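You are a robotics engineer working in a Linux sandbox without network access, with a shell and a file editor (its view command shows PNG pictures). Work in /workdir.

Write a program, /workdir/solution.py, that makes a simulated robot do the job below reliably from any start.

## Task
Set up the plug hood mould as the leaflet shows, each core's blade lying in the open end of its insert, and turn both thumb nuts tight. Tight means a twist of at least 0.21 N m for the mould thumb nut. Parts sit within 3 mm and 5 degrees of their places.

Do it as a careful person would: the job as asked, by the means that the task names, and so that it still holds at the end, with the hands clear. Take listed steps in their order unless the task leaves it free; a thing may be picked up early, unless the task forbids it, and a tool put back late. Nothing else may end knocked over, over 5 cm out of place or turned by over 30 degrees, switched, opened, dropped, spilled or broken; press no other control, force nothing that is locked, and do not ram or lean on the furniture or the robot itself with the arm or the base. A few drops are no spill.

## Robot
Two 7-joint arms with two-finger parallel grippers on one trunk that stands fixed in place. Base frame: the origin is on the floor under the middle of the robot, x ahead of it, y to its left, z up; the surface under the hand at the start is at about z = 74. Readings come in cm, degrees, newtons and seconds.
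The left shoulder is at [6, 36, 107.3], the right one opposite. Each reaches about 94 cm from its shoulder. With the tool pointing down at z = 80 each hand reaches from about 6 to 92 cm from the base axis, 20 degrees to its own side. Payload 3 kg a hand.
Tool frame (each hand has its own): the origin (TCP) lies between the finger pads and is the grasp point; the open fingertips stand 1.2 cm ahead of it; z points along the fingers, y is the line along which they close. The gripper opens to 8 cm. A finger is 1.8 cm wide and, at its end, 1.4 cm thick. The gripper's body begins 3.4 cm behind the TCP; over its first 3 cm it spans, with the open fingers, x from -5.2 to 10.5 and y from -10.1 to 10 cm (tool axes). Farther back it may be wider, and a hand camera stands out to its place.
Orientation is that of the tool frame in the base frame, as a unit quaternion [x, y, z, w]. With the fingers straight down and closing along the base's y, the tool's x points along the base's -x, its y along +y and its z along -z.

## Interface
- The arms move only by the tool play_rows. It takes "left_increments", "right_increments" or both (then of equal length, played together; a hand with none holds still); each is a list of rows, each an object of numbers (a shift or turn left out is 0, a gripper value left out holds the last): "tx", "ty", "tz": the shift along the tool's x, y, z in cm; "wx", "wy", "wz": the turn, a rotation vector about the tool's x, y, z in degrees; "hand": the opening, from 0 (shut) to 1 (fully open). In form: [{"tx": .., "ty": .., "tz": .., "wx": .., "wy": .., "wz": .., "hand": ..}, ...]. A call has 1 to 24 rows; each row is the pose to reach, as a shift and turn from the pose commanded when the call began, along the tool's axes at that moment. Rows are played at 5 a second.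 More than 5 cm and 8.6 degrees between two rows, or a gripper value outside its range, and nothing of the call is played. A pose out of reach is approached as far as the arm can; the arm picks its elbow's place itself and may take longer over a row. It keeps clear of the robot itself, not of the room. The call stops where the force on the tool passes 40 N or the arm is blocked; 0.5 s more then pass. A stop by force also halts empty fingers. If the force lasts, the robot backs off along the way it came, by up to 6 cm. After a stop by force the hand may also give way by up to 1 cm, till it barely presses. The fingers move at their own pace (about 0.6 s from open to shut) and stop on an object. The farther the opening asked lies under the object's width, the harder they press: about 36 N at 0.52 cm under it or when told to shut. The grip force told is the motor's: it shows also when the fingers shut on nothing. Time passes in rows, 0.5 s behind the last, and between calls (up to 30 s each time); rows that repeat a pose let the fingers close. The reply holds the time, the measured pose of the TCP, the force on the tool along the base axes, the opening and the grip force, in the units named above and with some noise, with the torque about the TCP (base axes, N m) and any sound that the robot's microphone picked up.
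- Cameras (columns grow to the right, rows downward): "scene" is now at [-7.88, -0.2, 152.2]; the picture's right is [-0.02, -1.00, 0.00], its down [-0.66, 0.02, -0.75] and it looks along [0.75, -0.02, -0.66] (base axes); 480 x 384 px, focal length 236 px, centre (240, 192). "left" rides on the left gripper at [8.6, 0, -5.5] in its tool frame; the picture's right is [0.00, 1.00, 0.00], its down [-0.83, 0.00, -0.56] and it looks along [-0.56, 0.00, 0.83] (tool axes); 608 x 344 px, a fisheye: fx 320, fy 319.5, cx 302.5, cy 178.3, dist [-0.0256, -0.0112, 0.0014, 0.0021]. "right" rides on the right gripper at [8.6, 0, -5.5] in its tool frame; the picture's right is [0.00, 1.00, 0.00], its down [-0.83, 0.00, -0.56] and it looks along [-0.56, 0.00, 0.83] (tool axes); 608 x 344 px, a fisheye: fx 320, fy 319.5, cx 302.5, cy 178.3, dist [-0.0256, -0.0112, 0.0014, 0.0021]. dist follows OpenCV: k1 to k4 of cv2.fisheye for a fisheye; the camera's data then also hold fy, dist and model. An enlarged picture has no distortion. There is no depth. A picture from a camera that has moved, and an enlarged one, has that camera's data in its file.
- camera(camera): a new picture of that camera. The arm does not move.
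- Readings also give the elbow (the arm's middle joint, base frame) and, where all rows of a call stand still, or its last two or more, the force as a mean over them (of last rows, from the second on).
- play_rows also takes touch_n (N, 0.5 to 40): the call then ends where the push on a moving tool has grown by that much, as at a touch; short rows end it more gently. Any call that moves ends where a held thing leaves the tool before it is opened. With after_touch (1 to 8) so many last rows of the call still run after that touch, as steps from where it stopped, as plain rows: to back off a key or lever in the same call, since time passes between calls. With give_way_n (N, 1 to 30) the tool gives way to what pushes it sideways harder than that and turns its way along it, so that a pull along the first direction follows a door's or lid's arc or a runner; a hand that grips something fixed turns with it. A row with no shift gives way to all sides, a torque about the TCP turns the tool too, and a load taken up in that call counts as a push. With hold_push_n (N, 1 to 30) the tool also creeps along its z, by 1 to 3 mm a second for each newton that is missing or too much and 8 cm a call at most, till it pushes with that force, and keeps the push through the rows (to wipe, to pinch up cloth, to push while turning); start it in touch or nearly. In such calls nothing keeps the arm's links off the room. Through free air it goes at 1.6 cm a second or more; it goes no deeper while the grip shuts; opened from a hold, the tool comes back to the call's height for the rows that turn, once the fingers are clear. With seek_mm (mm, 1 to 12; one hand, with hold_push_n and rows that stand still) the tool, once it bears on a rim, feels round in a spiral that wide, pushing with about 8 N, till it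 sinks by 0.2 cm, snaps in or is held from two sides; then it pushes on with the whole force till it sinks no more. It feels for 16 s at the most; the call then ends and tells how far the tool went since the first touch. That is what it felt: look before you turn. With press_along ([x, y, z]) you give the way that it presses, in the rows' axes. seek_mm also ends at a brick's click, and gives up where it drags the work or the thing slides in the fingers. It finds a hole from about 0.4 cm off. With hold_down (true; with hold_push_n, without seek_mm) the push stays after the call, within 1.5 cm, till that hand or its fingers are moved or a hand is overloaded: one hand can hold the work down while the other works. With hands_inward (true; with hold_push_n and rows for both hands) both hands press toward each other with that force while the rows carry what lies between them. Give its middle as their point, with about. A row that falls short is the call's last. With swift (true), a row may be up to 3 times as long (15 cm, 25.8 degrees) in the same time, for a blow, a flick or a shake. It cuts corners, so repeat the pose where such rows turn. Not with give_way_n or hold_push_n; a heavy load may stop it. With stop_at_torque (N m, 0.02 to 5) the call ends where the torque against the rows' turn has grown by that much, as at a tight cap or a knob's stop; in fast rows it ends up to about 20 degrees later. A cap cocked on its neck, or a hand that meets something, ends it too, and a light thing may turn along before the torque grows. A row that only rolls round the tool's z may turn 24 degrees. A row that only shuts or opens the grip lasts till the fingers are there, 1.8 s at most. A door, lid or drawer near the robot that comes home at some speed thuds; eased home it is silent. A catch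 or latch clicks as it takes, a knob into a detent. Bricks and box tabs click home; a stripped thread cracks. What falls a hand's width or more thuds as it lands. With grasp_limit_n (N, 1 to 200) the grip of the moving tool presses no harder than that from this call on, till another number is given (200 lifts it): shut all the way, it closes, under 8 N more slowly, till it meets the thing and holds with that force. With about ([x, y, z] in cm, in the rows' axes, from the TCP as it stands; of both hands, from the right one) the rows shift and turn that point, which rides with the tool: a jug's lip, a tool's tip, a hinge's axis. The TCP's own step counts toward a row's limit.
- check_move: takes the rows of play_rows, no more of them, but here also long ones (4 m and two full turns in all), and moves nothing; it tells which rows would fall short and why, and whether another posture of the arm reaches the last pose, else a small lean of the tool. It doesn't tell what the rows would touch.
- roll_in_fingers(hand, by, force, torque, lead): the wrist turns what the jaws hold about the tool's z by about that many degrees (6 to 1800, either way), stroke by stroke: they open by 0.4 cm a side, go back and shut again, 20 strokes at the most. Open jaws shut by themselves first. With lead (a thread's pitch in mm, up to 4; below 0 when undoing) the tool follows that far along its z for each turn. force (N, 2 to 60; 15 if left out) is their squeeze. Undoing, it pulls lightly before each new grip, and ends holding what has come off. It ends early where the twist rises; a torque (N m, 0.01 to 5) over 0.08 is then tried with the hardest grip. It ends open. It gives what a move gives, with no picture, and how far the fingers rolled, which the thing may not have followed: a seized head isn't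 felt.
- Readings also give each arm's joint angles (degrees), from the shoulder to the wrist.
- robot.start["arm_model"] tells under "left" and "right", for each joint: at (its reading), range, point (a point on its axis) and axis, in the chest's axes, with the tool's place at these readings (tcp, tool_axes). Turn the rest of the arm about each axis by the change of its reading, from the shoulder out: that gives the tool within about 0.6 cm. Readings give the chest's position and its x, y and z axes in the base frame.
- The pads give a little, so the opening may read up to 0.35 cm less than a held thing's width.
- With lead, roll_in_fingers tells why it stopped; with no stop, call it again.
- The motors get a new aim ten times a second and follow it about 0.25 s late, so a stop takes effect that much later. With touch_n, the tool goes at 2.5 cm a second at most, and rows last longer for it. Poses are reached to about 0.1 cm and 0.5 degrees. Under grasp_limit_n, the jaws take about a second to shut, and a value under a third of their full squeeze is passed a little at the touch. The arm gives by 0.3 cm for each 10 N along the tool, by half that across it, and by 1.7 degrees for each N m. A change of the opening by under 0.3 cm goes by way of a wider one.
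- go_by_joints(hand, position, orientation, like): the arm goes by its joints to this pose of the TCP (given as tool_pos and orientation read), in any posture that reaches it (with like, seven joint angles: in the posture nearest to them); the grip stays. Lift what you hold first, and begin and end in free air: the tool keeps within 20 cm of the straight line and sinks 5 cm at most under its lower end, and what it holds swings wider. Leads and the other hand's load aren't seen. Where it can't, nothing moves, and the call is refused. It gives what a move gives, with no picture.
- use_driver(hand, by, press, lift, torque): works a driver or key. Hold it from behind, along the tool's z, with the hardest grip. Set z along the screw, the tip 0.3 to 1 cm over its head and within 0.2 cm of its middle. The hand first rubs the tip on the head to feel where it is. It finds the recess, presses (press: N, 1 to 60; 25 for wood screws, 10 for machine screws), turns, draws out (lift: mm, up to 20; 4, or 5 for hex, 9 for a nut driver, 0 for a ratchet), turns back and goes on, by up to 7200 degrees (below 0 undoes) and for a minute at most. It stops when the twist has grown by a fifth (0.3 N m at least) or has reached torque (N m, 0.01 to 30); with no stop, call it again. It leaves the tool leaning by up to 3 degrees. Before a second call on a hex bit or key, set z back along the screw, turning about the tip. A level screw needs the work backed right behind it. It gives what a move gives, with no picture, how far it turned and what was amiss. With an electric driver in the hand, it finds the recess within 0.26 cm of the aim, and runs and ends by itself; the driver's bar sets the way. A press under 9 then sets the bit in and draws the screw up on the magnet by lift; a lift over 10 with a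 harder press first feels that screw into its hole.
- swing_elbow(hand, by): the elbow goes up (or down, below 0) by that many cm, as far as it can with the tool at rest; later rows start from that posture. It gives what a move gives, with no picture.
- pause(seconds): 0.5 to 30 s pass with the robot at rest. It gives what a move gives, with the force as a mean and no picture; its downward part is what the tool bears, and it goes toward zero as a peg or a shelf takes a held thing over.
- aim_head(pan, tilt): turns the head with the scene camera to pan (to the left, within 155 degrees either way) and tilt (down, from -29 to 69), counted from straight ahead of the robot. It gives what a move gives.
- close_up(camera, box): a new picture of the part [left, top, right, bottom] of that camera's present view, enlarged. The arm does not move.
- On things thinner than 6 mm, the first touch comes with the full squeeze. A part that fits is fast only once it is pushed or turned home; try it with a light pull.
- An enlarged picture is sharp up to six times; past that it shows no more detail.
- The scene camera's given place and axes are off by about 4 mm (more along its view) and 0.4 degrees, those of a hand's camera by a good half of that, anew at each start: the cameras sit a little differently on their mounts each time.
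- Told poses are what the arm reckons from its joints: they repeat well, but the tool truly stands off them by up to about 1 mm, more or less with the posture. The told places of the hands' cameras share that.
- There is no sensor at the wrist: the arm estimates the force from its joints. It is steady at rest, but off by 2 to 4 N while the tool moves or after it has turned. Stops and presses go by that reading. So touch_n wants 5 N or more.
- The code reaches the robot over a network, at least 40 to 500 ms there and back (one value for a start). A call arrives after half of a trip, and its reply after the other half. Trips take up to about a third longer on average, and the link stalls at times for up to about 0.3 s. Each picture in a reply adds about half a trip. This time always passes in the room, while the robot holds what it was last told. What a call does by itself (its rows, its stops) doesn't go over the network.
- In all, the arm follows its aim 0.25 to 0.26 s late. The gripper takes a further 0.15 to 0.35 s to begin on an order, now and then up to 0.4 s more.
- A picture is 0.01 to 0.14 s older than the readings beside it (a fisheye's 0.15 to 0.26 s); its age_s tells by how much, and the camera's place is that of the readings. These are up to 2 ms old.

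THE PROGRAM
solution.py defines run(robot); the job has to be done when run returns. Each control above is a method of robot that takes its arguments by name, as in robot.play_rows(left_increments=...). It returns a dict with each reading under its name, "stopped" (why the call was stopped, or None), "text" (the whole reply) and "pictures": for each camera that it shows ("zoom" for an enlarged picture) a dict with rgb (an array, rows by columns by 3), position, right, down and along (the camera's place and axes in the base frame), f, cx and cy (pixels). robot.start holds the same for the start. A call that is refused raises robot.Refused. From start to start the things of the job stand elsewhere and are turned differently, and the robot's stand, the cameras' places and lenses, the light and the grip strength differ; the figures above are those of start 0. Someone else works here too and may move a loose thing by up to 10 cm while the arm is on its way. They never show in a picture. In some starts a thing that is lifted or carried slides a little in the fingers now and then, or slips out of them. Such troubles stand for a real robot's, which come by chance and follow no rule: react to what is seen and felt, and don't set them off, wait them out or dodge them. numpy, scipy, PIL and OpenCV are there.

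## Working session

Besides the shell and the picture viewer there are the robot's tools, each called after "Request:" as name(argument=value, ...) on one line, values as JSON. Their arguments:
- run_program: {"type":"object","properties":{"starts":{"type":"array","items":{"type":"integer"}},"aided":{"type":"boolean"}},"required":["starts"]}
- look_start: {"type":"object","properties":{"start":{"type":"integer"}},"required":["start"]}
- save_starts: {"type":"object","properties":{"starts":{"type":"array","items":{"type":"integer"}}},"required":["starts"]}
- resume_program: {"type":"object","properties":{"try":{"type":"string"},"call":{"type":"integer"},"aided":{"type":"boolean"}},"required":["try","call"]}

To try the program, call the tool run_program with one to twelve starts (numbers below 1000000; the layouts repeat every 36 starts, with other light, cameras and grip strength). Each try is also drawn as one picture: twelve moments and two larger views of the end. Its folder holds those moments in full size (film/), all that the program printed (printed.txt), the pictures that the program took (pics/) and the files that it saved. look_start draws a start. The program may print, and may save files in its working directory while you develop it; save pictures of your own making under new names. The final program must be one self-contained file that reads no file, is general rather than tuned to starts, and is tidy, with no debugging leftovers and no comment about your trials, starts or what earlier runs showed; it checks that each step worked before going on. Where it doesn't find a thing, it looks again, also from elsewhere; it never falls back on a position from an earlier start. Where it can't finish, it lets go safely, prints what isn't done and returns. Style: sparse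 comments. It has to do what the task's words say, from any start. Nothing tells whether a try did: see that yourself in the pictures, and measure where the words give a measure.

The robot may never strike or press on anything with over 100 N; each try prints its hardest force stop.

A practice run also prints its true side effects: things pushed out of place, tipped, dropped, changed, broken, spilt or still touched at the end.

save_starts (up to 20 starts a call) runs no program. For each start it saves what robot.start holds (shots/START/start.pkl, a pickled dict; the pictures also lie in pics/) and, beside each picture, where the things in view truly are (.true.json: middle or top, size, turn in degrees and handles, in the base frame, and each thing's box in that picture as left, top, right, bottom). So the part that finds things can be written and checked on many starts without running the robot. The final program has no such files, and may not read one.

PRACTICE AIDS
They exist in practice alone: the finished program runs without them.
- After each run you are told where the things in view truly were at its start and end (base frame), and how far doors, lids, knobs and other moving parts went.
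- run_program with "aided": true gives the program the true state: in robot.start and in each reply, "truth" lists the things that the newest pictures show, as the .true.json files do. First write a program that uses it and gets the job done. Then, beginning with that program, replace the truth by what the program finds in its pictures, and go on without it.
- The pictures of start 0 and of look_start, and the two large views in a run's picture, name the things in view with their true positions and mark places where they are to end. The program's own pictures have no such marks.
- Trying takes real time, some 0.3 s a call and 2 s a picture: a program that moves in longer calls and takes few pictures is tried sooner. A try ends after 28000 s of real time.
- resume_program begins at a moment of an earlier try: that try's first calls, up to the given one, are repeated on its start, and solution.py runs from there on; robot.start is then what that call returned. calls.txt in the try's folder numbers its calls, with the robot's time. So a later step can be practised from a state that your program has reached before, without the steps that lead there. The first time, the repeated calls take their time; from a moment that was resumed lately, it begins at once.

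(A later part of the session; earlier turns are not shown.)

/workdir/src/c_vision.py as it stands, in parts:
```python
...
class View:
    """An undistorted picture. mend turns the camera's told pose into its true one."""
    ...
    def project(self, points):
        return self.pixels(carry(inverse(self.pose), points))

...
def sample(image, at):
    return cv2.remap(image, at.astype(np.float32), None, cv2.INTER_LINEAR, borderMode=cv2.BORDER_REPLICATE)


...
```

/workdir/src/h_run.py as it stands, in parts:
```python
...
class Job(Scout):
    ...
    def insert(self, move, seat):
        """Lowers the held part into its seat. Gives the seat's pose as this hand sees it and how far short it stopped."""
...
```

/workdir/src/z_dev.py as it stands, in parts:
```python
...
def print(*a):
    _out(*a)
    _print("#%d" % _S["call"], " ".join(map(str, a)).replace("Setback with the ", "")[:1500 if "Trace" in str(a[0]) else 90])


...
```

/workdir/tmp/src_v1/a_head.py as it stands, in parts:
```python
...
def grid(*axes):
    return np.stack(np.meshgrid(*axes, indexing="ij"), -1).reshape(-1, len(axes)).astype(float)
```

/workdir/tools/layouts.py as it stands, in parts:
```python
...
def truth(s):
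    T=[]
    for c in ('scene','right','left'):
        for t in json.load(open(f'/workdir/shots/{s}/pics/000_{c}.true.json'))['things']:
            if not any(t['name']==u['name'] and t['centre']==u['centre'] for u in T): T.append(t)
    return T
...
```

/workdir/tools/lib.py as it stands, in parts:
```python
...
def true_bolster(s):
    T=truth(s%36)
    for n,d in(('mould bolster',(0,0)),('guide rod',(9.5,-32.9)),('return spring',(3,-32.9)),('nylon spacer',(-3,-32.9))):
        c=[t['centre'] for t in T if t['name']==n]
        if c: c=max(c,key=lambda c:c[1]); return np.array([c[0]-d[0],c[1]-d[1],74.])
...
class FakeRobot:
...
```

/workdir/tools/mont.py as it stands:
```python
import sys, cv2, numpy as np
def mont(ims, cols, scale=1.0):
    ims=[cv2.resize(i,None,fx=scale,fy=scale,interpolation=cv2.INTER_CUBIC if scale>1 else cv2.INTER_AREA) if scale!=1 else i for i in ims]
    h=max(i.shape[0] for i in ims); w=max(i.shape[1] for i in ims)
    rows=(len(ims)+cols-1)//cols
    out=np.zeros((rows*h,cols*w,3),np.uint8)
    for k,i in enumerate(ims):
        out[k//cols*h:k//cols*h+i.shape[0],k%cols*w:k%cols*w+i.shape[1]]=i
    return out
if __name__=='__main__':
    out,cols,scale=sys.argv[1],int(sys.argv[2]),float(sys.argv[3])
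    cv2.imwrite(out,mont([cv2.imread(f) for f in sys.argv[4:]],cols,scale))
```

```bash
cd /workdir && cat src/z_dev.py tools/lib.py tools/sum.sh tools/build.sh tools/rep.py
```

```text
# ================================================================ development only
import pickle, time, os, traceback
np.set_printoptions(precision=2, suppress=True, linewidth=220)
_S = dict(call=0, n=0, log=[], job=None)


def _out(*a, **k):
    with open("trace.txt", "a") as f:
        _print(*a, file=f)


def _versus(a):
    T = [t for t in _S.get("truth") or [] if a.kind in PARTS and a.kind.split()[0] in t["name"] and "block" not in t["name"] and "rod" not in t["name"]]
    if not T:
        return ""
    t = min(T, key=lambda t: np.linalg.norm(a.middle - t["centre"]))
    d = a.middle - t["centre"]
    h = 0 if a.kind in ROUND or a.tilt > 20 else wrap(heading(a.pose) - t["yaw"] - 90)
    h = (h + 90) % 180 - 90 if a.kind == "top plate" else h
    return " {%s%.2f %.2f %.2f h%.0f T%.0f}" % ("WRONG " * bool(np.linalg.norm(d) > .6 or abs(h) > 12 or abs(a.tilt - t["tilt"]) > 12), *d, h, t["tilt"])


def _fmt(a):
    if isinstance(a, Thing):
        return "%s%s h%.0f t%.0f s%.2f e%.1f" % (a.kind, np.round(a.middle, 2), heading(a.pose), a.tilt, a.score, a.evidence) + _versus(a)
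    if isinstance(a, Move):
        return "Move(%s c%.2f w%.1f hc%.1f open%.1f/%.1f pick y%.0f l%.0f end y%.0f l%.0f%s)" % (
            a.arm.side, a.cost, a.hold.width, a.hold.cost, a.opening, a.release, heading(a.pick @ DOWN), lean_of(a.pick),
            heading(a.target @ a.hold.pose @ DOWN), lean_of(a.target @ a.hold.pose), " " + a.way.upper() + " sl%.0f" % (2 * np.degrees(untwist(a.hold.slant)[3])) + " at%s" % np.round(carry(a.hold.pose, UP * PAD), 2))
    if isinstance(a, Seat):
        return "%s@%.1f" % (a.kind, a.pose[1, 3])
    if isinstance(a, Arm):
        return a.side
    if isinstance(a, (float, np.floating)):
        return "%.3f" % a
    if isinstance(a, (list, tuple)):
        return "[" + "; ".join(map(_fmt, a)) + "]"
    if isinstance(a, np.ndarray) and a.shape == (4, 4):
        return str(untwist(a) * [1, 1, 1, 57.3, 57.3, 57.3])
    return "{..}" if isinstance(a, (dict, View)) else str(a)


_print = print


def note(*args, view=None, things=()):
    tag = ""
    if view is not None:
        im = (255 * (np.clip(view.rgb[:, :, ::-1], 0, 255) / 255.) ** .7).astype(np.uint8).copy()
        for i, t in enumerate(things):
            for u in np.round(traced(view, t.shape, inverse(view.pose) @ t.pose)[1]).astype(int):
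                im[u[1]:u[1] + 1 + (view.size[0] < 700), u[0]:u[0] + 1 + (view.size[0] < 700)] = (0, 255, 0) if i == 0 or len(things) > 3 else (0, 0, 255)
        _S["n"] += 1
        tag = "v%03d_%03d_%s.jpg" % (_S["call"], _S["n"], args[0])
        cv2.putText(im, tag[:-4], (4, 20), 0, .7, (0, 255, 255), 2)
        cv2.imwrite(tag, im)
    _out("#%d" % _S["call"], *map(_fmt, args), tag, flush=True)


def _trace(cls, name):
    f = getattr(cls, name)

    def g(self, *a, **k):
        t0 = time.process_time()
        try:
            r = f(self, *a, **k)
        except Setback as e:
            note("!!", name, *a, "SETBACK:", e)
            raise
        note(name, *a, "->", r, "(%.1fs)" % (time.process_time() - t0))
        return r
    setattr(cls, name, g)


for _n in "plan inspect calibrate_hand search set_down draw_near tighten recover".split():
    if hasattr(Job, _n):
        _trace(Job, _n)
_install = Job.install


def _install_saved(self, seat):
    pickle.dump(dict(mend=[a.mend for a in self.arms], head=self.head_mend, level=self.level, bolster=self.bolster.pose,
                     fixtures=[(t.kind, t.pose) for t in self.fixtures], loose=[(t.kind, t.pose, t.score) for t in self.loose],
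                     done=len(self.done), active=self.active and self.active.side), open("state_%03d.pkl" % _S["call"], "wb"))
    note("=====", seat)
    return _install(self, seat)


Job.install = _install_saved
_choose = choose
_look = Arm.look


def _look_kept(self, *a, **k):
    _S["view"] = _look(self, *a, **k)
    return _S["view"]


Arm.look = _look_kept


def choose(found, wanted, eye, *a, **k):
    r = _choose(found, wanted, eye, *a, **k)
    if "view" in _S and np.allclose(eye, _S["view"].eye):
        note("look", sorted(found, key=lambda t: -t.evidence * t.score)[:3], view=_S["view"], things=r[:1])
    else:
        note("found", r)
    return r


class _Spy:
    def __init__(self, robot):
        self._r, self.start, self.Refused = robot, robot.start, robot.Refused

    def __getattr__(self, name):
        def call(**k):
            _S["call"] += 1
            r = getattr(self._r, name)(**k)
            if r.get("truth"):
                _S["truth"] = r["truth"] + (_S.get("truth", []) if k.get("camera") == "scene" and _S["log"][-1][1].get("camera") == "scene" else [])
            _S["log"].append((name, k, {a: b for a, b in r.items() if a != "pictures"},
                              {c: {a: b for a, b in p.items() if a != "rgb"} for c, p in (r.get("pictures") or {}).items()}))
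            side = k.get("hand") or next((s for s in ("left", "right") if s + "_increments" in k), None)
            if side and side + "_tool_pos" in r:
                rows = k.get(side + "_increments", [{}])
                _out("   .%d %s %s n%d %s t%.0f" % (_S["call"], name[:4], side[0], len(rows), {a: b for a, b in k.items() if "incr" not in a and a != "hand"} or "", r["time_s"]),
                      r[side + "_tool_pos"], "F", r[side + "_contact_force"], "w", r[side + "_gripper_width"], r[side + "_gripper_force"],
                      "q", np.round(r[side + "_joint angles"]).astype(int).tolist(), r["stopped"] or "", flush=True)
            return r
        return call


_run = run


def print(*a):
    _out(*a)
    _print("#%d" % _S["call"], " ".join(map(str, a)).replace("Setback with the ", "")[:1500 if "Trace" in str(a[0]) else 90])


def run(robot):
    spy = _Spy(robot)
    if RESUME:
        st = pickle.loads(RESUME)
        spy.start = st["start"]

        def begin(self):
            _S["job"] = self
            for a, m in zip(self.arms, st["mend"]):
                a.mend, a.reading = m, robot.start
            self.head_mend, self.level, self.bolster = st["head"], st["level"], Thing("bolster", st["bolster"])
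            self.fixtures, self.loose = [Thing(*t) for t in st["fixtures"]], [Thing(*t) for t in st["loose"]]
            self.done, self.active = SEATS[:st["done"]], next((a for a in self.arms if a.side == st["active"]), None)
        Job.begin = begin
        _S["call"] = RESUME_CALL
    t0 = time.time()
    try:
        _run(spy)
    except Exception:
        print(traceback.format_exc())
    print("END calls", _S["call"], "cpu %.0f real %.0f" % (time.process_time(), time.time() - t0))
    pickle.dump((spy.start, _S["log"]), open("log.pkl", "wb"))
import pickle,sys,time,glob,json
sys.path.insert(0,'/workdir/tools')
for _f in sorted(glob.glob('/workdir/src/[a-y]_*.py')): exec(compile(open(_f).read(),_f,'exec'))
from mont import mont
from layouts import truth
np.set_printoptions(precision=2,suppress=True,linewidth=200)
NAMES={'brass cavity insert':'brass insert','copper cavity insert':'copper insert','wide core pin':'wide core','slim core pin':'slim core','guide pin':'guide pin','mould top plate':'top plate','sprue bush':'sprue bush','mould thumb nut':'thumb nut'}
def true_things(s):
    return [(NAMES[t['name']],np.array(t['centre']),t['yaw']+90,t['tilt']) for t in truth(s%36) if t['name'] in NAMES]
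def true_bolster(s):
    T=truth(s%36)
    for n,d in(('mould bolster',(0,0)),('guide rod',(9.5,-32.9)),('return spring',(3,-32.9)),('nylon spacer',(-3,-32.9))):
        c=[t['centre'] for t in T if t['name']==n]
        if c: c=max(c,key=lambda c:c[1]); return np.array([c[0]-d[0],c[1]-d[1],74.])
def draw(view,things,im=None,col=(0,255,0),label=True):
    if im is None: im=(255*(np.clip(view.rgb[:,:,::-1],0,255)/255.)**.75).astype(np.uint8).copy()
    for t in things:
        for u in np.round(traced(view,t.shape,inverse(view.pose)@t.pose)[1]).astype(int): im[u[1],u[0]]=col
        u=view.project(t.middle).astype(int)
        if label: cv2.putText(im,'%s %.2f'%(t.kind[:5],t.score),(int(u[0])-25,int(u[1])-22),0,0.4,(0,255,255),1)
    return im
def old_mosaic(s):
    V=pickle.load(open(f'/workdir/runs/008_start{s}/survey.pkl','rb')); I=[p['rgb'].astype(np.float32) for p in V]
    def g(a,b): return np.median((a.sum(1)+1)/(b.sum(1)+1))
    I[1]*=g(I[4][0],I[1][-1]); I[0]*=g(I[1][:,0],I[0][:,-1]); I[2]*=g(I[1][:,-1],I[2][:,0]); I[3]*=g(I[4][:,0],I[3][:,-1]); I[5]*=g(I[4][:,-1],I[5][:,0])
    return dict(V[0],rgb=np.vstack([np.hstack(I[:3]),np.hstack(I[3:])]))
def note(*a,**k): pass
exec(open('/workdir/src/z_dev.py').read().split('_print = print')[0])
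class FakeRobot:
    Refused=RuntimeError
    def __init__(s,n): s.start=pickle.load(open(f'/workdir/shots/{n}/start.pkl','rb'))
def true_job(s):
    j=Job(FakeRobot(s)); B=true_bolster(s); j.bolster=Thing('bolster',shift(*B))
    j.fixtures=[Thing(k,shift(*B+(x,y,0))) for k,x,y in(('leaflet',25,0),('leaflet',25.2,-58.7),('pin block',15,19.7),('bush block',14.5,-19.7),('rack',7,-35.7))]
    for k,c,yaw,tilt in true_things(s):
        j.loose.append(Thing(k,shift(c[0],c[1],74)@resting(k,turn('z',yaw)@turn('y',90 if tilt>45 else 0))))
    return j
def restore(run,call):
    """Job as it was at the last saved state before call, with the readings of that call."""
    start,log=pickle.load(open(f'/workdir/runs/{run}/log.pkl','rb'))
    r=FakeRobot(0); r.start=start; j=Job(r)
    f=[f for f in sorted(glob.glob(f'/workdir/runs/{run}/state_*.pkl')) if int(f[-7:-4])<=call][-1]; st=pickle.load(open(f,'rb'))
    for a,m in zip(j.arms,st['mend']):
        a.mend=m; a.reading=[l[2] for l in log[:call] if 'left_tool_pos' in l[2]][-1]
    j.head_mend,j.level,j.bolster=st['head'],st['level'],Thing('bolster',st['bolster'])
    j.fixtures,j.loose=[Thing(*t) for t in st['fixtures']],[Thing(*t) for t in st['loose']]
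    j.done,j.active=SEATS[:st['done']],next((a for a in j.arms if a.side==st['active']),None); j.log=log
    return j
_LOGS={}
def runlog(run):
    if run not in _LOGS: _LOGS[run]=pickle.load(open(f'/workdir/runs/{run}/log.pkl','rb'))[1]
    return _LOGS[run]
def picture(run,call):
    log=runlog(run); n=sum('zoom' in l[3] for l in log[:call])
    f=sorted(glob.glob(f'/workdir/runs/{run}/pics/*_zoom.png'),key=lambda f:int(f.split('/')[-1].split('_')[0]))[n-1]
    return dict(log[call-1][3]['zoom'],rgb=cv2.imread(f)[:,:,::-1])
#!/bin/bash
# sum.sh run  -> condensed log
grep -E "^#|Setback|Not done|mould is|END|Trace|Error|held thing" /workdir/runs/$1*/trace.txt | grep -vE "^#[0-9]+ (look|found|survey|plan) " | cut -c1-${2:-200}
#!/bin/bash
# build.sh            -> clean solution.py (note(...) statements stripped)
# build.sh dev [state.pkl]  -> with logging; optional saved state to resume from
cd /workdir && python3 - "$@" <<'P'
import sys,glob,ast,re
src=''.join(open(f).read() for f in sorted(glob.glob('src/[a-y]_*.py')))
if len(sys.argv)>1:
    st=sys.argv[2] if len(sys.argv)>2 else None
    if st:
        import pickle,os,numpy as np
        D=pickle.load(open(st,'rb')); S=pickle.load(open(os.path.dirname(st)+'/log.pkl','rb'))[0]; S.pop('truth',None)
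        for q in S['pictures'].values(): q['rgb']=np.zeros(q['rgb'].shape[:2]+(0,),np.uint8)
        D['start']=S
    src+='RESUME=%r\nRESUME_CALL=%d\n'%(pickle.dumps(D) if st else None,int(re.findall(r'state_(\d+)',st)[0]) if st else 0)+open('src/z_dev.py').read()
else:
    drop=set()
    for n in ast.walk(ast.parse(src)):
        if isinstance(n,ast.Expr) and isinstance(n.value,ast.Call) and getattr(n.value.func,'id','')=='note': drop|=set(range(n.lineno,n.end_lineno+1))
    src='\n'.join(l for i,l in enumerate(src.split('\n'),1) if i not in drop).rstrip()+'\n'
compile(src,'solution.py','exec'); open('solution.py','w').write(src); print(len(src.split('\n')),'lines')
P
def rep(f,*pairs):
    p='/workdir/src/'+f; s=open(p).read()
    for a,b in zip(pairs[::2],pairs[1::2]):
        assert s.count(a)==1,(f,s.count(a),a)
        s=s.replace(a,b)
    open(p,'w').write(s)
def span(f,a,b,new):
    p='/workdir/src/'+f; s=open(p).read(); i=s.index(a); j=s.index(b,i+1) if b else len(s)
    open(p,'w').write(s[:i]+new+s[j:])
```

```bash
cd /workdir && ls runs | tail -12; grep -n "===== guide pin" runs/018_start25/trace.txt | head; awk '/===== guide pin/{c++} c>=2' runs/018_start25/trace.txt | grep -vE "^   \." | cut -c1-260 | head -60
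```

```text
016_start25
016_start35
016_start6
017_start2
018_start13
018_start16
018_start25
018_start28
018_start29
018_start3
018_start35
018_start6
251:#204 ===== guide pin@-8.2 
277:#223 ===== guide pin@8.2 
297:#240 ===== guide pin@8.2 
328:#265 ===== guide pin@8.2 
352:#282 ===== guide pin@8.2 
362:#292 ===== guide pin@8.2 
385:#311 ===== guide pin@8.2 
400:#325 ===== guide pin@8.2 
419:#341 ===== guide pin@8.2 
442:#360 ===== guide pin@8.2 
#223 ===== guide pin@8.2 
#223 plan guide pin[69.44 22.19 74.53] h113 t90 s0.59 e4.1 {WRONG 2.64 2.69 -0.07 h0 T90} guide pin@8.2 -> Move(left c9.33 w1.2 hc2.0 open3.4/2.4 pick y-67 l30 end y-45 l60 SHIFT sl0 at[0.8 0.  2.8]) (0.5s) 
#226 look [guide pin[67.49 20.26 74.53] h-154 t90 s0.53 e3.5 {WRONG 0.69 0.76 -0.07 h0 T90}; guide pin[69.19 20.17 76.03] h-0 t0 s0.16 e-0.6 {WRONG 2.39 0.67 1.43 h0 T90}] v226_042_look.jpg
#226 inspect left guide pin[69.44 22.19 74.53] h113 t90 s0.59 e4.1 {WRONG 2.64 2.69 -0.07 h0 T90} -> guide pin[67.49 20.26 74.53] h-154 t90 s0.53 e3.5 {WRONG 0.69 0.76 -0.07 h0 T90} (0.0s) 
#226 plan guide pin[67.49 20.26 74.53] h-154 t90 s0.53 e3.5 {WRONG 0.69 0.76 -0.07 h0 T90} guide pin@8.2 -> Move(left c9.42 w1.2 hc2.0 open3.4/2.4 pick y-154 l30 end y-90 l60 SHIFT sl0 at[0.8 0.  2.8]) (0.4s) 
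#230 look [guide pin[66.36 22.21 74.53] h112 t90 s0.45 e2.7 {WRONG -0.44 2.71 -0.07 h0 T90}; guide pin[66.94 19.88 76.01] h0 t0 s0.24 e0.3 {WRONG 0.14 0.38 1.41 h0 T90}] v230_043_look.jpg
#230 !! inspect left guide pin[67.49 20.26 74.53] h-154 t90 s0.53 e3.5 {WRONG 0.69 0.76 -0.07 h0 T90} SETBACK: the guide pin is not where it was seen 
Setback with the guide pin: the guide pin is not where it was seen
#240 found [top plate[74.4  -2.4  74.73] h-5 t0 s0.80 e56.9 {-0.10 0.10 -0.07 h1 T0}; sprue bush[ 69.22 -20.76  75.15] h0 t0 s0.70 e10.0 {0.12 0.14 -0.05 h0 T0}; thumb nut[ 86.61 -26.85  74.72] h0 t0 s0.65 e7.4 {-0.09 0.25 -0.08 h0 T0}; thumb nut[82.9   5.36 7
#240 survey [leaflet[95.82 -0.71 86.91] h0 t0 s0.84 e42.6; leaflet[ 96.25 -59.33  86.83] h0 t0 s0.73 e28.3; bush block[ 77.51 -20.49  74.73] h0 t0 s0.86 e20.0; rack[ 70.17 -36.5   85.93] h0 t0 s0.59 e84.9] v240_044_survey.jpg
#240 recover guide pin@8.2 -> None (8.2s) 
#240 ===== guide pin@8.2 
#240 plan guide pin[69.43 22.19 74.53] h113 t90 s0.61 e4.3 {WRONG 2.63 2.69 -0.07 h0 T90} guide pin@8.2 -> Move(left c9.72 w1.2 hc2.0 open3.4/2.4 pick y-67 l30 end y-45 l60 SHIFT sl0 at[0.8 0.  2.8]) (0.4s) 
#243 look [guide pin[67.49 20.53 74.58] h-157 t90 s0.64 e4.7 {WRONG 0.69 1.03 -0.02 h0 T90}; guide pin[68.91 21.31 76.03] h0 t0 s0.22 e0.1 {WRONG 2.11 1.81 1.43 h0 T90}] v243_045_look.jpg
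#243 inspect left guide pin[69.43 22.19 74.53] h113 t90 s0.61 e4.3 {WRONG 2.63 2.69 -0.07 h0 T90} -> guide pin[67.49 20.53 74.58] h-157 t90 s0.64 e4.7 {WRONG 0.69 1.03 -0.02 h0 T90} (0.0s) 
#243 plan guide pin[67.49 20.53 74.58] h-157 t90 s0.64 e4.7 {WRONG 0.69 1.03 -0.02 h0 T90} guide pin@8.2 -> Move(left c9.39 w1.2 hc2.0 open3.4/2.4 pick y-158 l30 end y-90 l60 SHIFT sl0 at[0.8 0.  2.8]) (0.5s) 
#246 look [guide pin[66.37 22.35 74.53] h111 t90 s0.50 e3.2 {WRONG -0.43 2.85 -0.07 h0 T90}; guide pin[67.   19.78 76.02] h0 t0 s0.27 e0.6 {WRONG 0.20 0.28 1.42 h0 T90}] v246_046_look.jpg
#246 inspect left guide pin[67.49 20.53 74.58] h-157 t90 s0.64 e4.7 {WRONG 0.69 1.03 -0.02 h0 T90} -> guide pin[66.37 22.35 74.53] h111 t90 s0.50 e3.2 {WRONG -0.43 2.85 -0.07 h0 T90} (0.0s) 
#246 plan guide pin[66.37 22.35 74.53] h111 t90 s0.50 e3.2 {WRONG -0.43 2.85 -0.07 h0 T90} guide pin@8.2 -> Move(left c9.48 w1.2 hc2.0 open3.4/2.4 pick y-68 l30 end y-45 l60 SHIFT sl0 at[0.8 0.  2.8]) (0.4s) 
#249 look [guide pin[66.92 20.2  74.54] h22 t90 s0.65 e4.5 {WRONG 0.12 0.70 -0.06 h0 T90}; guide pin[68.5  22.03 76.04] h0 t0 s0.25 e0.4 {WRONG 1.70 2.53 1.44 h0 T90}] v249_047_look.jpg
#249 inspect left guide pin[66.37 22.35 74.53] h111 t90 s0.50 e3.2 {WRONG -0.43 2.85 -0.07 h0 T90} -> guide pin[66.92 20.2  74.54] h22 t90 s0.65 e4.5 {WRONG 0.12 0.70 -0.06 h0 T90} (0.1s) 
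#249 plan guide pin[66.92 20.2  74.54] h22 t90 s0.65 e4.5 {WRONG 0.12 0.70 -0.06 h0 T90} guide pin@8.2 -> Move(left c9.42 w1.2 hc2.0 open3.4/2.4 pick y-158 l30 end y-90 l60 SHIFT sl0 at[0.8 0.  2.8]) (0.5s) 
Setback with the guide pin: the fingers met something on the way to the guide pin
#265 found [top plate[74.38 -2.4  74.73] h-5 t0 s0.80 e56.9 {-0.12 0.10 -0.07 h1 T0}; sprue bush[ 69.2  -20.76  75.15] h0 t0 s0.69 e9.7 {0.10 0.14 -0.05 h0 T0}; thumb nut[ 86.61 -26.85  74.72] h0 t0 s0.65 e7.4 {-0.09 0.25 -0.08 h0 T0}; thumb nut[82.88  5.37 74
#265 survey [leaflet[95.81 -0.71 86.91] h0 t0 s0.84 e42.8; leaflet[ 96.24 -59.33  86.83] h0 t0 s0.73 e28.5; pin block[64.09 -2.88 74.83] h-3 t0 s0.35 e5.7; bush block[ 77.5  -20.5   74.73] h0 t0 s0.86 e20.0; rack[ 70.16 -36.5   85.93] h0 t0 s0.59 e84.8] v265_0
#265 recover guide pin@8.2 -> None (5.7s) 
#265 ===== guide pin@8.2 
#265 plan guide pin[66.92 20.2  74.54] h22 t90 s0.65 e4.5 {WRONG 0.12 0.70 -0.06 h0 T90} guide pin@8.2 -> Move(left c9.90 w1.2 hc2.0 open3.4/2.4 pick y-158 l30 end y-90 l60 SHIFT sl0 at[0.8 0.  2.8]) (0.4s) 
#268 look [guide pin[66.92 19.73 74.52] h-158 t90 s0.48 e2.4 {0.12 0.23 -0.08 h0 T90}; guide pin[67.39 19.95 76.03] h0 t0 s0.24 e0.3 {WRONG 0.59 0.45 1.43 h0 T90}] v268_049_look.jpg
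#268 inspect left guide pin[66.92 20.2  74.54] h22 t90 s0.65 e4.5 {WRONG 0.12 0.70 -0.06 h0 T90} -> guide pin[66.92 19.73 74.52] h-158 t90 s0.48 e2.4 {0.12 0.23 -0.08 h0 T90} (0.0s) 
#268 plan guide pin[66.92 19.73 74.52] h-158 t90 s0.48 e2.4 {0.12 0.23 -0.08 h0 T90} guide pin@8.2 -> Move(left c4.61 w1.2 hc2.0 open3.4/2.4 pick y-158 l0 end y-158 l0 SHIFT sl0 at[0.4 0.  2.8]) (0.7s) 
#270 look [guide pin[66.77 19.66 74.5 ] h22 t90 s0.63 e4.4 {-0.03 0.16 -0.10 h0 T90}; guide pin[67.83 20.1  76.03] h-0 t0 s0.36 e1.3 {WRONG 1.03 0.60 1.43 h0 T90}] v270_050_look.jpg
#270 inspect left guide pin[66.92 19.73 74.52] h-158 t90 s0.48 e2.4 {0.12 0.23 -0.08 h0 T90} -> guide pin[66.77 19.66 74.5 ] h22 t90 s0.63 e4.4 {-0.03 0.16 -0.10 h0 T90} (0.0s) 
#270 plan guide pin[66.77 19.66 74.5 ] h22 t90 s0.63 e4.4 {-0.03 0.16 -0.10 h0 T90} guide pin@8.2 -> Move(left c4.63 w1.2 hc2.0 open3.4/2.4 pick y-158 l2 end y-158 l2 SHIFT sl0 at[0.5 0.  2.8]) (0.7s) 
#278 load [-0.07 -0.09  0.02  0.02  0.58 -0.13] 0.604 slid [-0.17 -0.1   0.11  0.02  0.85 -0.18] 0.646 guide pin[44.85  3.04 75.89] h-135 t91 s0.60 e0.0 {-0.05 0.04 -0.11 h0 T90} v278_051_load.jpg
#282 set_down left [ 46.9    3.78  74.53  17.48 -88.77  17.48] 2.400 -> None (0.1s) 
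#282 ===== guide pin@8.2 
#282 plan guide pin[44.96  2.98 74.53] h-158 t90 s0.00 e0.0 {-0.04 0.08 -0.07 h0 T90} guide pin@8.2 -> Move(right c10.39 w1.2 hc2.0 open3.4/2.4 pick y22 l30 end y30 l60 SHIFT sl0 at[0.8 0.  2.8]) (0.6s) 
Setback with the guide pin: a pose is out of reach
#292 found [top plate[74.38 -2.39 74.73] h-5 t0 s0.80 e57.0 {-0.12 0.11 -0.07 h1 T0}; sprue bush[ 69.21 -20.75  75.15] h0 t0 s0.70 e10.0 {0.11 0.15 -0.05 h0 T0}; thumb nut[ 86.61 -26.84  74.72] h0 t0 s0.65 e7.3 {-0.09 0.26 -0.08 h0 T0}; thumb nut[82.87  5.37 7
#292 survey [leaflet[95.81 -0.7  86.91] h0 t0 s0.84 e42.9; leaflet[ 96.25 -59.32  86.83] h0 t0 s0.74 e28.6; bush block[ 77.5  -20.49  74.73] h0 t0 s0.86 e20.0; rack[ 70.16 -36.49  85.93] h0 t0 s0.59 e85.0] v292_052_survey.jpg
#292 recover guide pin@8.2 -> None (7.4s) 
#292 ===== guide pin@8.2 
#292 plan guide pin[69.63 22.2  74.53] h114 t90 s0.64 e4.6 {WRONG 24.63 19.30 -0.07 h0 T90} guide pin@8.2 -> Move(left c9.72 w1.2 hc2.0 open3.4/2.4 pick y-66 l30 end y-45 l60 SHIFT sl0 at[0.8 0.  2.8]) (0.5s) 
#295 look [guide pin[70.72 24.25 74.53] h-156 t90 s0.49 e2.9 {WRONG 25.72 21.35 -0.07 h0 T90}; guide pin[69.49 23.39 76.02] h0 t0 s0.24 e0.3 {WRONG 24.49 20.49 1.42 h0 T90}] v295_053_look.jpg
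#295 inspect left guide pin[69.63 22.2  74.53] h114 t90 s0.64 e4.6 {WRONG 24.63 19.30 -0.07 h0 T90} -> guide pin[70.72 24.25 74.53] h-156 t90 s0.49 e2.9 {WRONG 25.72 21.35 -0.07 h0 T90} (0.1s) 
#295 plan guide pin[70.72 24.25 74.53] h-156 t90 s0.49 e2.9 {WRONG 25.72 21.35 -0.07 h0 T90} guide pin@8.2 -> Move(left c9.46 w1.2 hc2.0 open3.4/2.4 pick y-156 l30 end y-75 l60 SHIFT sl0 at[0.8 0.  2.8]) (0.3s) 
#298 look [guide pin[68.43 22.17 74.54] h110 t90 s0.33 e1.3 {WRONG 23.43 19.27 -0.06 h0 T90}; guide pin[68.67 22.45 76.03] h-0 t0 s0.15 e-0.6 {WRONG 23.67 19.55 1.43 h0 T90}] v298_054_look.jpg
#298 !! inspect left guide pin[70.72 24.25 74.53] h-156 t90 s0.49 e2.9 {WRONG 25.72 21.35 -0.07 h0 T90} SETBACK: the guide pin is not where it was seen 
Setback with the guide pin: the guide pin is not where it was seen
#308 found [top plate[74.38 -2.4  74.73] h-5 t0 s0.80 e56.8 {-0.12 0.10 -0.07 h1 T0}; sprue bush[ 69.21 -20.76  75.15] h0 t0 s0.70 e9.9 {0.11 0.14 -0.05 h0 T0}; thumb nut[ 86.6  -26.85  74.72] h0 t0 s0.65 e7.3 {-0.10 0.25 -0.08 h0 T0}; thumb nut[82.87  5.37 74
#308 survey [leaflet[95.81 -0.71 86.91] h0 t0 s0.84 e42.9; leaflet[ 96.24 -59.33  86.83] h0 t0 s0.73 e28.5; pin block[64.11 -2.96 74.83] h-5 t0 s0.36 e7.1; bush block[ 77.5  -20.5   74.73] h0 t0 s0.86 e19.9; rack[ 70.16 -36.5   85.93] h0 t0 s0.58 e84.3] v308_0
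#311 look [guide pin[72.2  21.08 74.53] h23 t90 s0.53 e3.6 {WRONG 7.90 30.28 -2.97 h0 T0}; guide pin[70.13 25.76 74.53] h24 t90 s0.49 e3.2 {WRONG 25.13 22.86 -0.07 h0 T90}; guide pin[87.88 18.02 74.53] h-90 t90 s0.40 e2.0 {WRONG 23.58 27.22 -2.97 h0 T0}] v311_
#311 search guide pin [71.56 24.66 81.59] -> None (0.3s) 
#311 recover guide pin@8.2 -> None (7.6s) 
#311 ===== guide pin@8.2 
#311 plan guide pin[72.2  21.08 74.53] h23 t90 s0.53 e3.6 {WRONG 7.90 30.28 -2.97 h0 T0} guide pin@8.2 -> Move(left c9.85 w1.2 hc2.0 open3.4/2.4 pick y-157 l30 end y-90 l60 SHIFT sl0 at[0.8 0.  2.8]) (0.3s) 
#315 look [guide pin[74.31 21.16 76.03] h0 t0 s0.34 e1.3 {WRONG 10.01 30.36 -1.47 h0 T0}; guide pin[72.48 20.39 74.53] h-157 t90 s0.30 e0.8 {WRONG 8.18 29.59 -2.97 h0 T0}] v315_057_look.jpg
#315 !! inspect left guide pin[72.2  21.08 74.53] h23 t90 s0.53 e3.6 {WRONG 7.90 30.28 -2.97 h0 T0} SETBACK: the guide pin is not where it was seen 
Setback with the guide pin: the guide pin is not where it was seen
```

```bash
cd /workdir && python3 tools/mont.py tmp/a.png 3 0.7 runs/018_start25/v226_042_look.jpg runs/018_start25/v230_043_look.jpg runs/018_start25/v243_045_look.jpg runs/018_start25/v249_047_look.jpg runs/018_start25/v270_050_look.jpg runs/018_start25/v295_053_look.jpg; ls runs/018_start25/v*survey* | head -3
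```

```text
runs/018_start25/v029_001_survey.jpg
runs/018_start25/v051_003_survey.jpg
runs/018_start25/v188_033_survey.jpg
```

View /workdir/tmp/a.png

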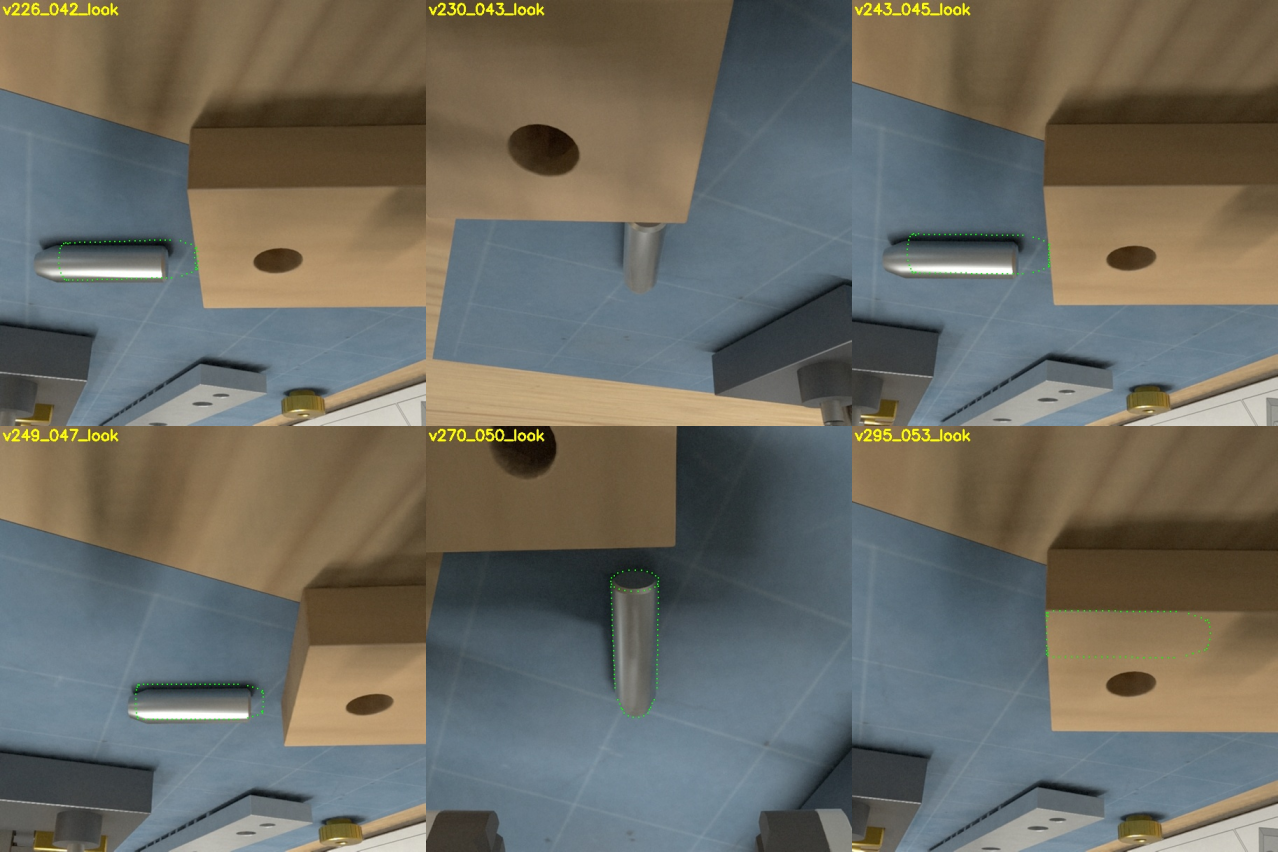

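View /workdir/runs/018_start25/v240_044_survey.jpg

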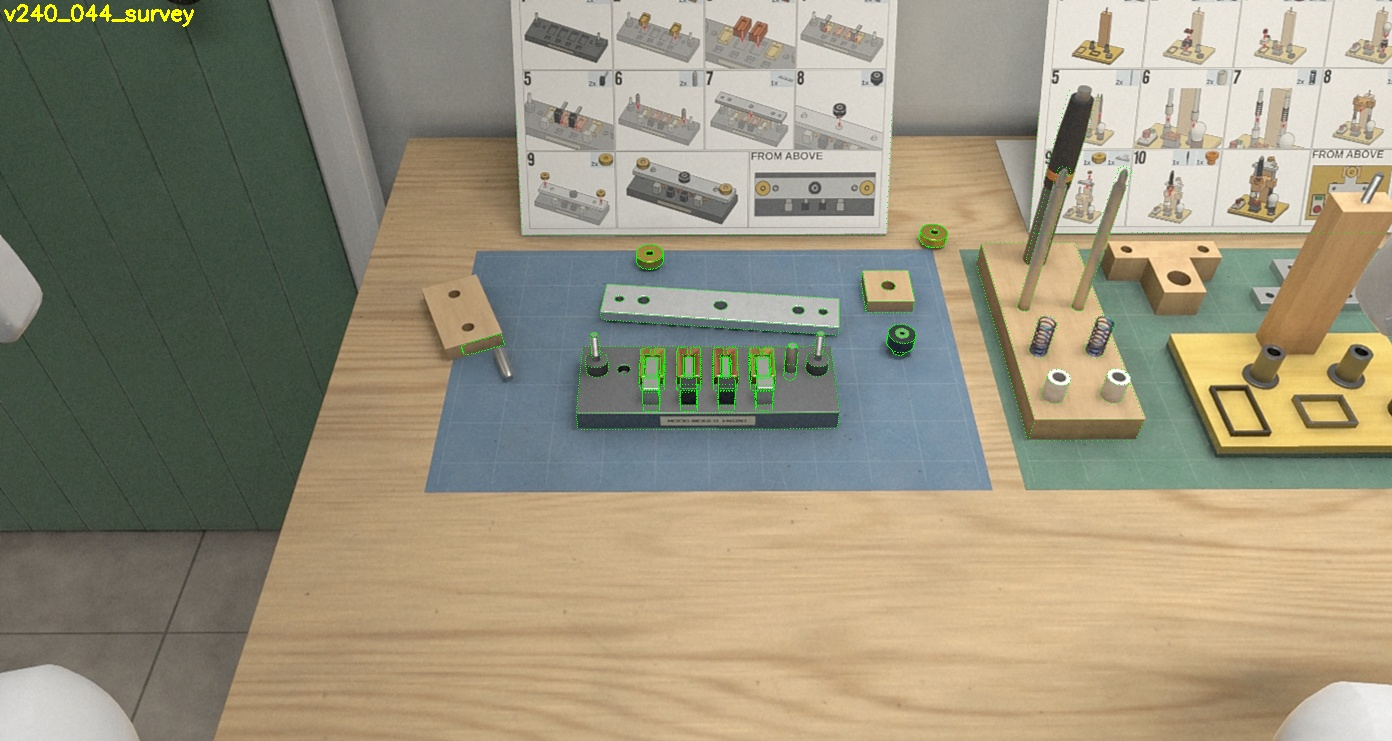

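```bash
cd /workdir && cat tools/layouts.py; python3 - <<'P'
import sys; sys.path.insert(0,'tools')
from layouts import truth
import collections
c=collections.Counter(t['name'] for s in range(36) for t in truth(s)); print(c)
P
grep survey runs/018_start25/trace.txt | cut -c1-330 | head -4; ls runs/018_start25 | grep -v "^v\|^state"; tail -c 2500 runs/018_start25/printed.txt; ls runs | grep -c . ; ls runs/008_*/survey.pkl | wc -l
```

```text
import json,glob,pickle,numpy as np
def truth(s):
    T=[]
    for c in ('scene','right','left'):
        for t in json.load(open(f'/workdir/shots/{s}/pics/000_{c}.true.json'))['things']:
            if not any(t['name']==u['name'] and t['centre']==u['centre'] for u in T): T.append(t)
    return T
if __name__=='__main__':
  for s in list(range(38))+[72,73]:
    T=truth(s)
    d=pickle.load(open(f'shots/{s}/start.pkl','rb'))
    print(s,len(T),d['head pan, tilt'],d['left_tool_pos'],d['right_tool_pos'],d['chest position'],d['pictures']['scene']['f'],d['pictures']['left']['f'],d['pictures']['right']['f'], [(t['centre'],t['yaw']) for t in T if 'bolster' in t['name'] or 'top plate' in t['name']])
  import collections
  A=collections.defaultdict(list)
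  for s in range(36):
    for t in truth(s): A[t['name']].append(t['centre']+[t['yaw'],t['tilt']]+t['size'])
  for k,v in A.items():
    v=np.array(v); print(k,len(v),v.min(0),v.max(0))
Counter({'brass cavity insert': 72, 'wide core pin': 72, 'copper cavity insert': 72, 'slim core pin': 72, 'guide pin': 72, 'mould thumb nut': 72, 'mould top plate': 36, 'sprue bush': 36, 'nylon spacer': 21, 'guide rod': 18, 'mould bolster': 15, 'press iron': 10, 'return spring': 6, 'guide pin block': 2})
#29 survey [leaflet[95.82 -0.71 86.91] h0 t0 s0.84 e42.7; leaflet[ 96.25 -59.33  86.83] h0 t0 s0.73 e28.4; bush block[ 77.51 -20.49  74.73] h0 t0 s0.86 e20.0; rack[ 70.17 -36.5   85.93] h0 t0 s0.59 e84.9] v029_001_survey.jpg
#51 survey [leaflet[95.82 -0.71 86.91] h0 t0 s0.84 e42.7; leaflet[ 96.25 -59.32  86.83] h0 t0 s0.73 e28.1; bush block[ 77.51 -20.5   74.73] h0 t0 s0.86 e20.1; rack[ 70.17 -36.5   85.93] h0 t0 s0.59 e85.0] v051_003_survey.jpg
#188 survey [leaflet[95.81 -0.71 86.91] h0 t0 s0.84 e42.7; leaflet[ 96.24 -59.33  86.83] h0 t0 s0.74 e28.6; bush block[ 77.5  -20.5   74.73] h0 t0 s0.86 e20.0; rack[ 70.16 -36.5   85.93] h0 t0 s0.58 e84.0] v188_033_survey.jpg
#240 survey [leaflet[95.82 -0.71 86.91] h0 t0 s0.84 e42.6; leaflet[ 96.25 -59.33  86.83] h0 t0 s0.73 e28.3; bush block[ 77.51 -20.49  74.73] h0 t0 s0.86 e20.0; rack[ 70.17 -36.5   85.93] h0 t0 s0.59 e84.9] v240_044_survey.jpg
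calls.txt
film
film.png
log.pkl
pics
printed.txt
solution.py
trace.txt
#41 brass insert: stopped in row 8 (right hand): the held thing left the tool; the commanded p
#178 slim core: the slim core is not in the fingers
#230 guide pin: the guide pin is not where it was seen
#255 guide pin: the fingers met something on the way to the guide pin
#284 guide pin: a pose is out of reach
#298 guide pin: the guide pin is not where it was seen
#315 guide pin: the guide pin is not where it was seen
#331 guide pin: the guide pin is not where it was seen
#347 guide pin: the guide pin is not where it was seen
#364 guide pin: the guide pin is not where it was seen
#380 guide pin: the guide pin is not where it was seen
#384 Not done: guide pin, top plate, sprue bush, thumb nut, thumb nut
#384 END calls 384 cpu 134 real 796
36
12
```

```bash
cd /workdir && cat > tmp/v1.py <<'P'
exec(open('tools/lib.py').read())
T=[]
for s in range(36):
    p=FakeRobot(s).start['pictures']['scene']; v=View(p); B=true_bolster(s)
    g=grid(np.arange(34,-14,-.3),np.arange(36,-36,-.3),[1])+B
    im=sample(v.rgb,v.project(g).reshape(160,240,2))[:,:,::-1].astype(np.uint8).copy()
    cv2.putText(im,str(s),(2,14),0,.5,(0,0,255),2); T.append(im)
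cv2.imwrite('tmp/a.png',np.vstack([np.hstack(T[i:i+6]) for i in range(0,36,6)]))
for s in range(36):
    for t in truth(s):
        if 'block' in t['name']: print(s,t)
P
python3 tmp/v1.py
```

```text
6 {'name': 'guide pin block', 'centre': [78.0, 8.7, 74.9], 'size': [6.0, 10.0, 1.8], 'yaw': -90.0, 'tilt': 0, 'foot_top_z': [74.0, 75.8], 'box': [207, 167, 218, 181]}
12 {'name': 'guide pin block', 'centre': [78.0, 8.7, 74.9], 'size': [6.0, 10.0, 1.8], 'yaw': -90.0, 'tilt': 0, 'foot_top_z': [74.0, 75.8], 'box': [180, 168, 192, 184]}
```

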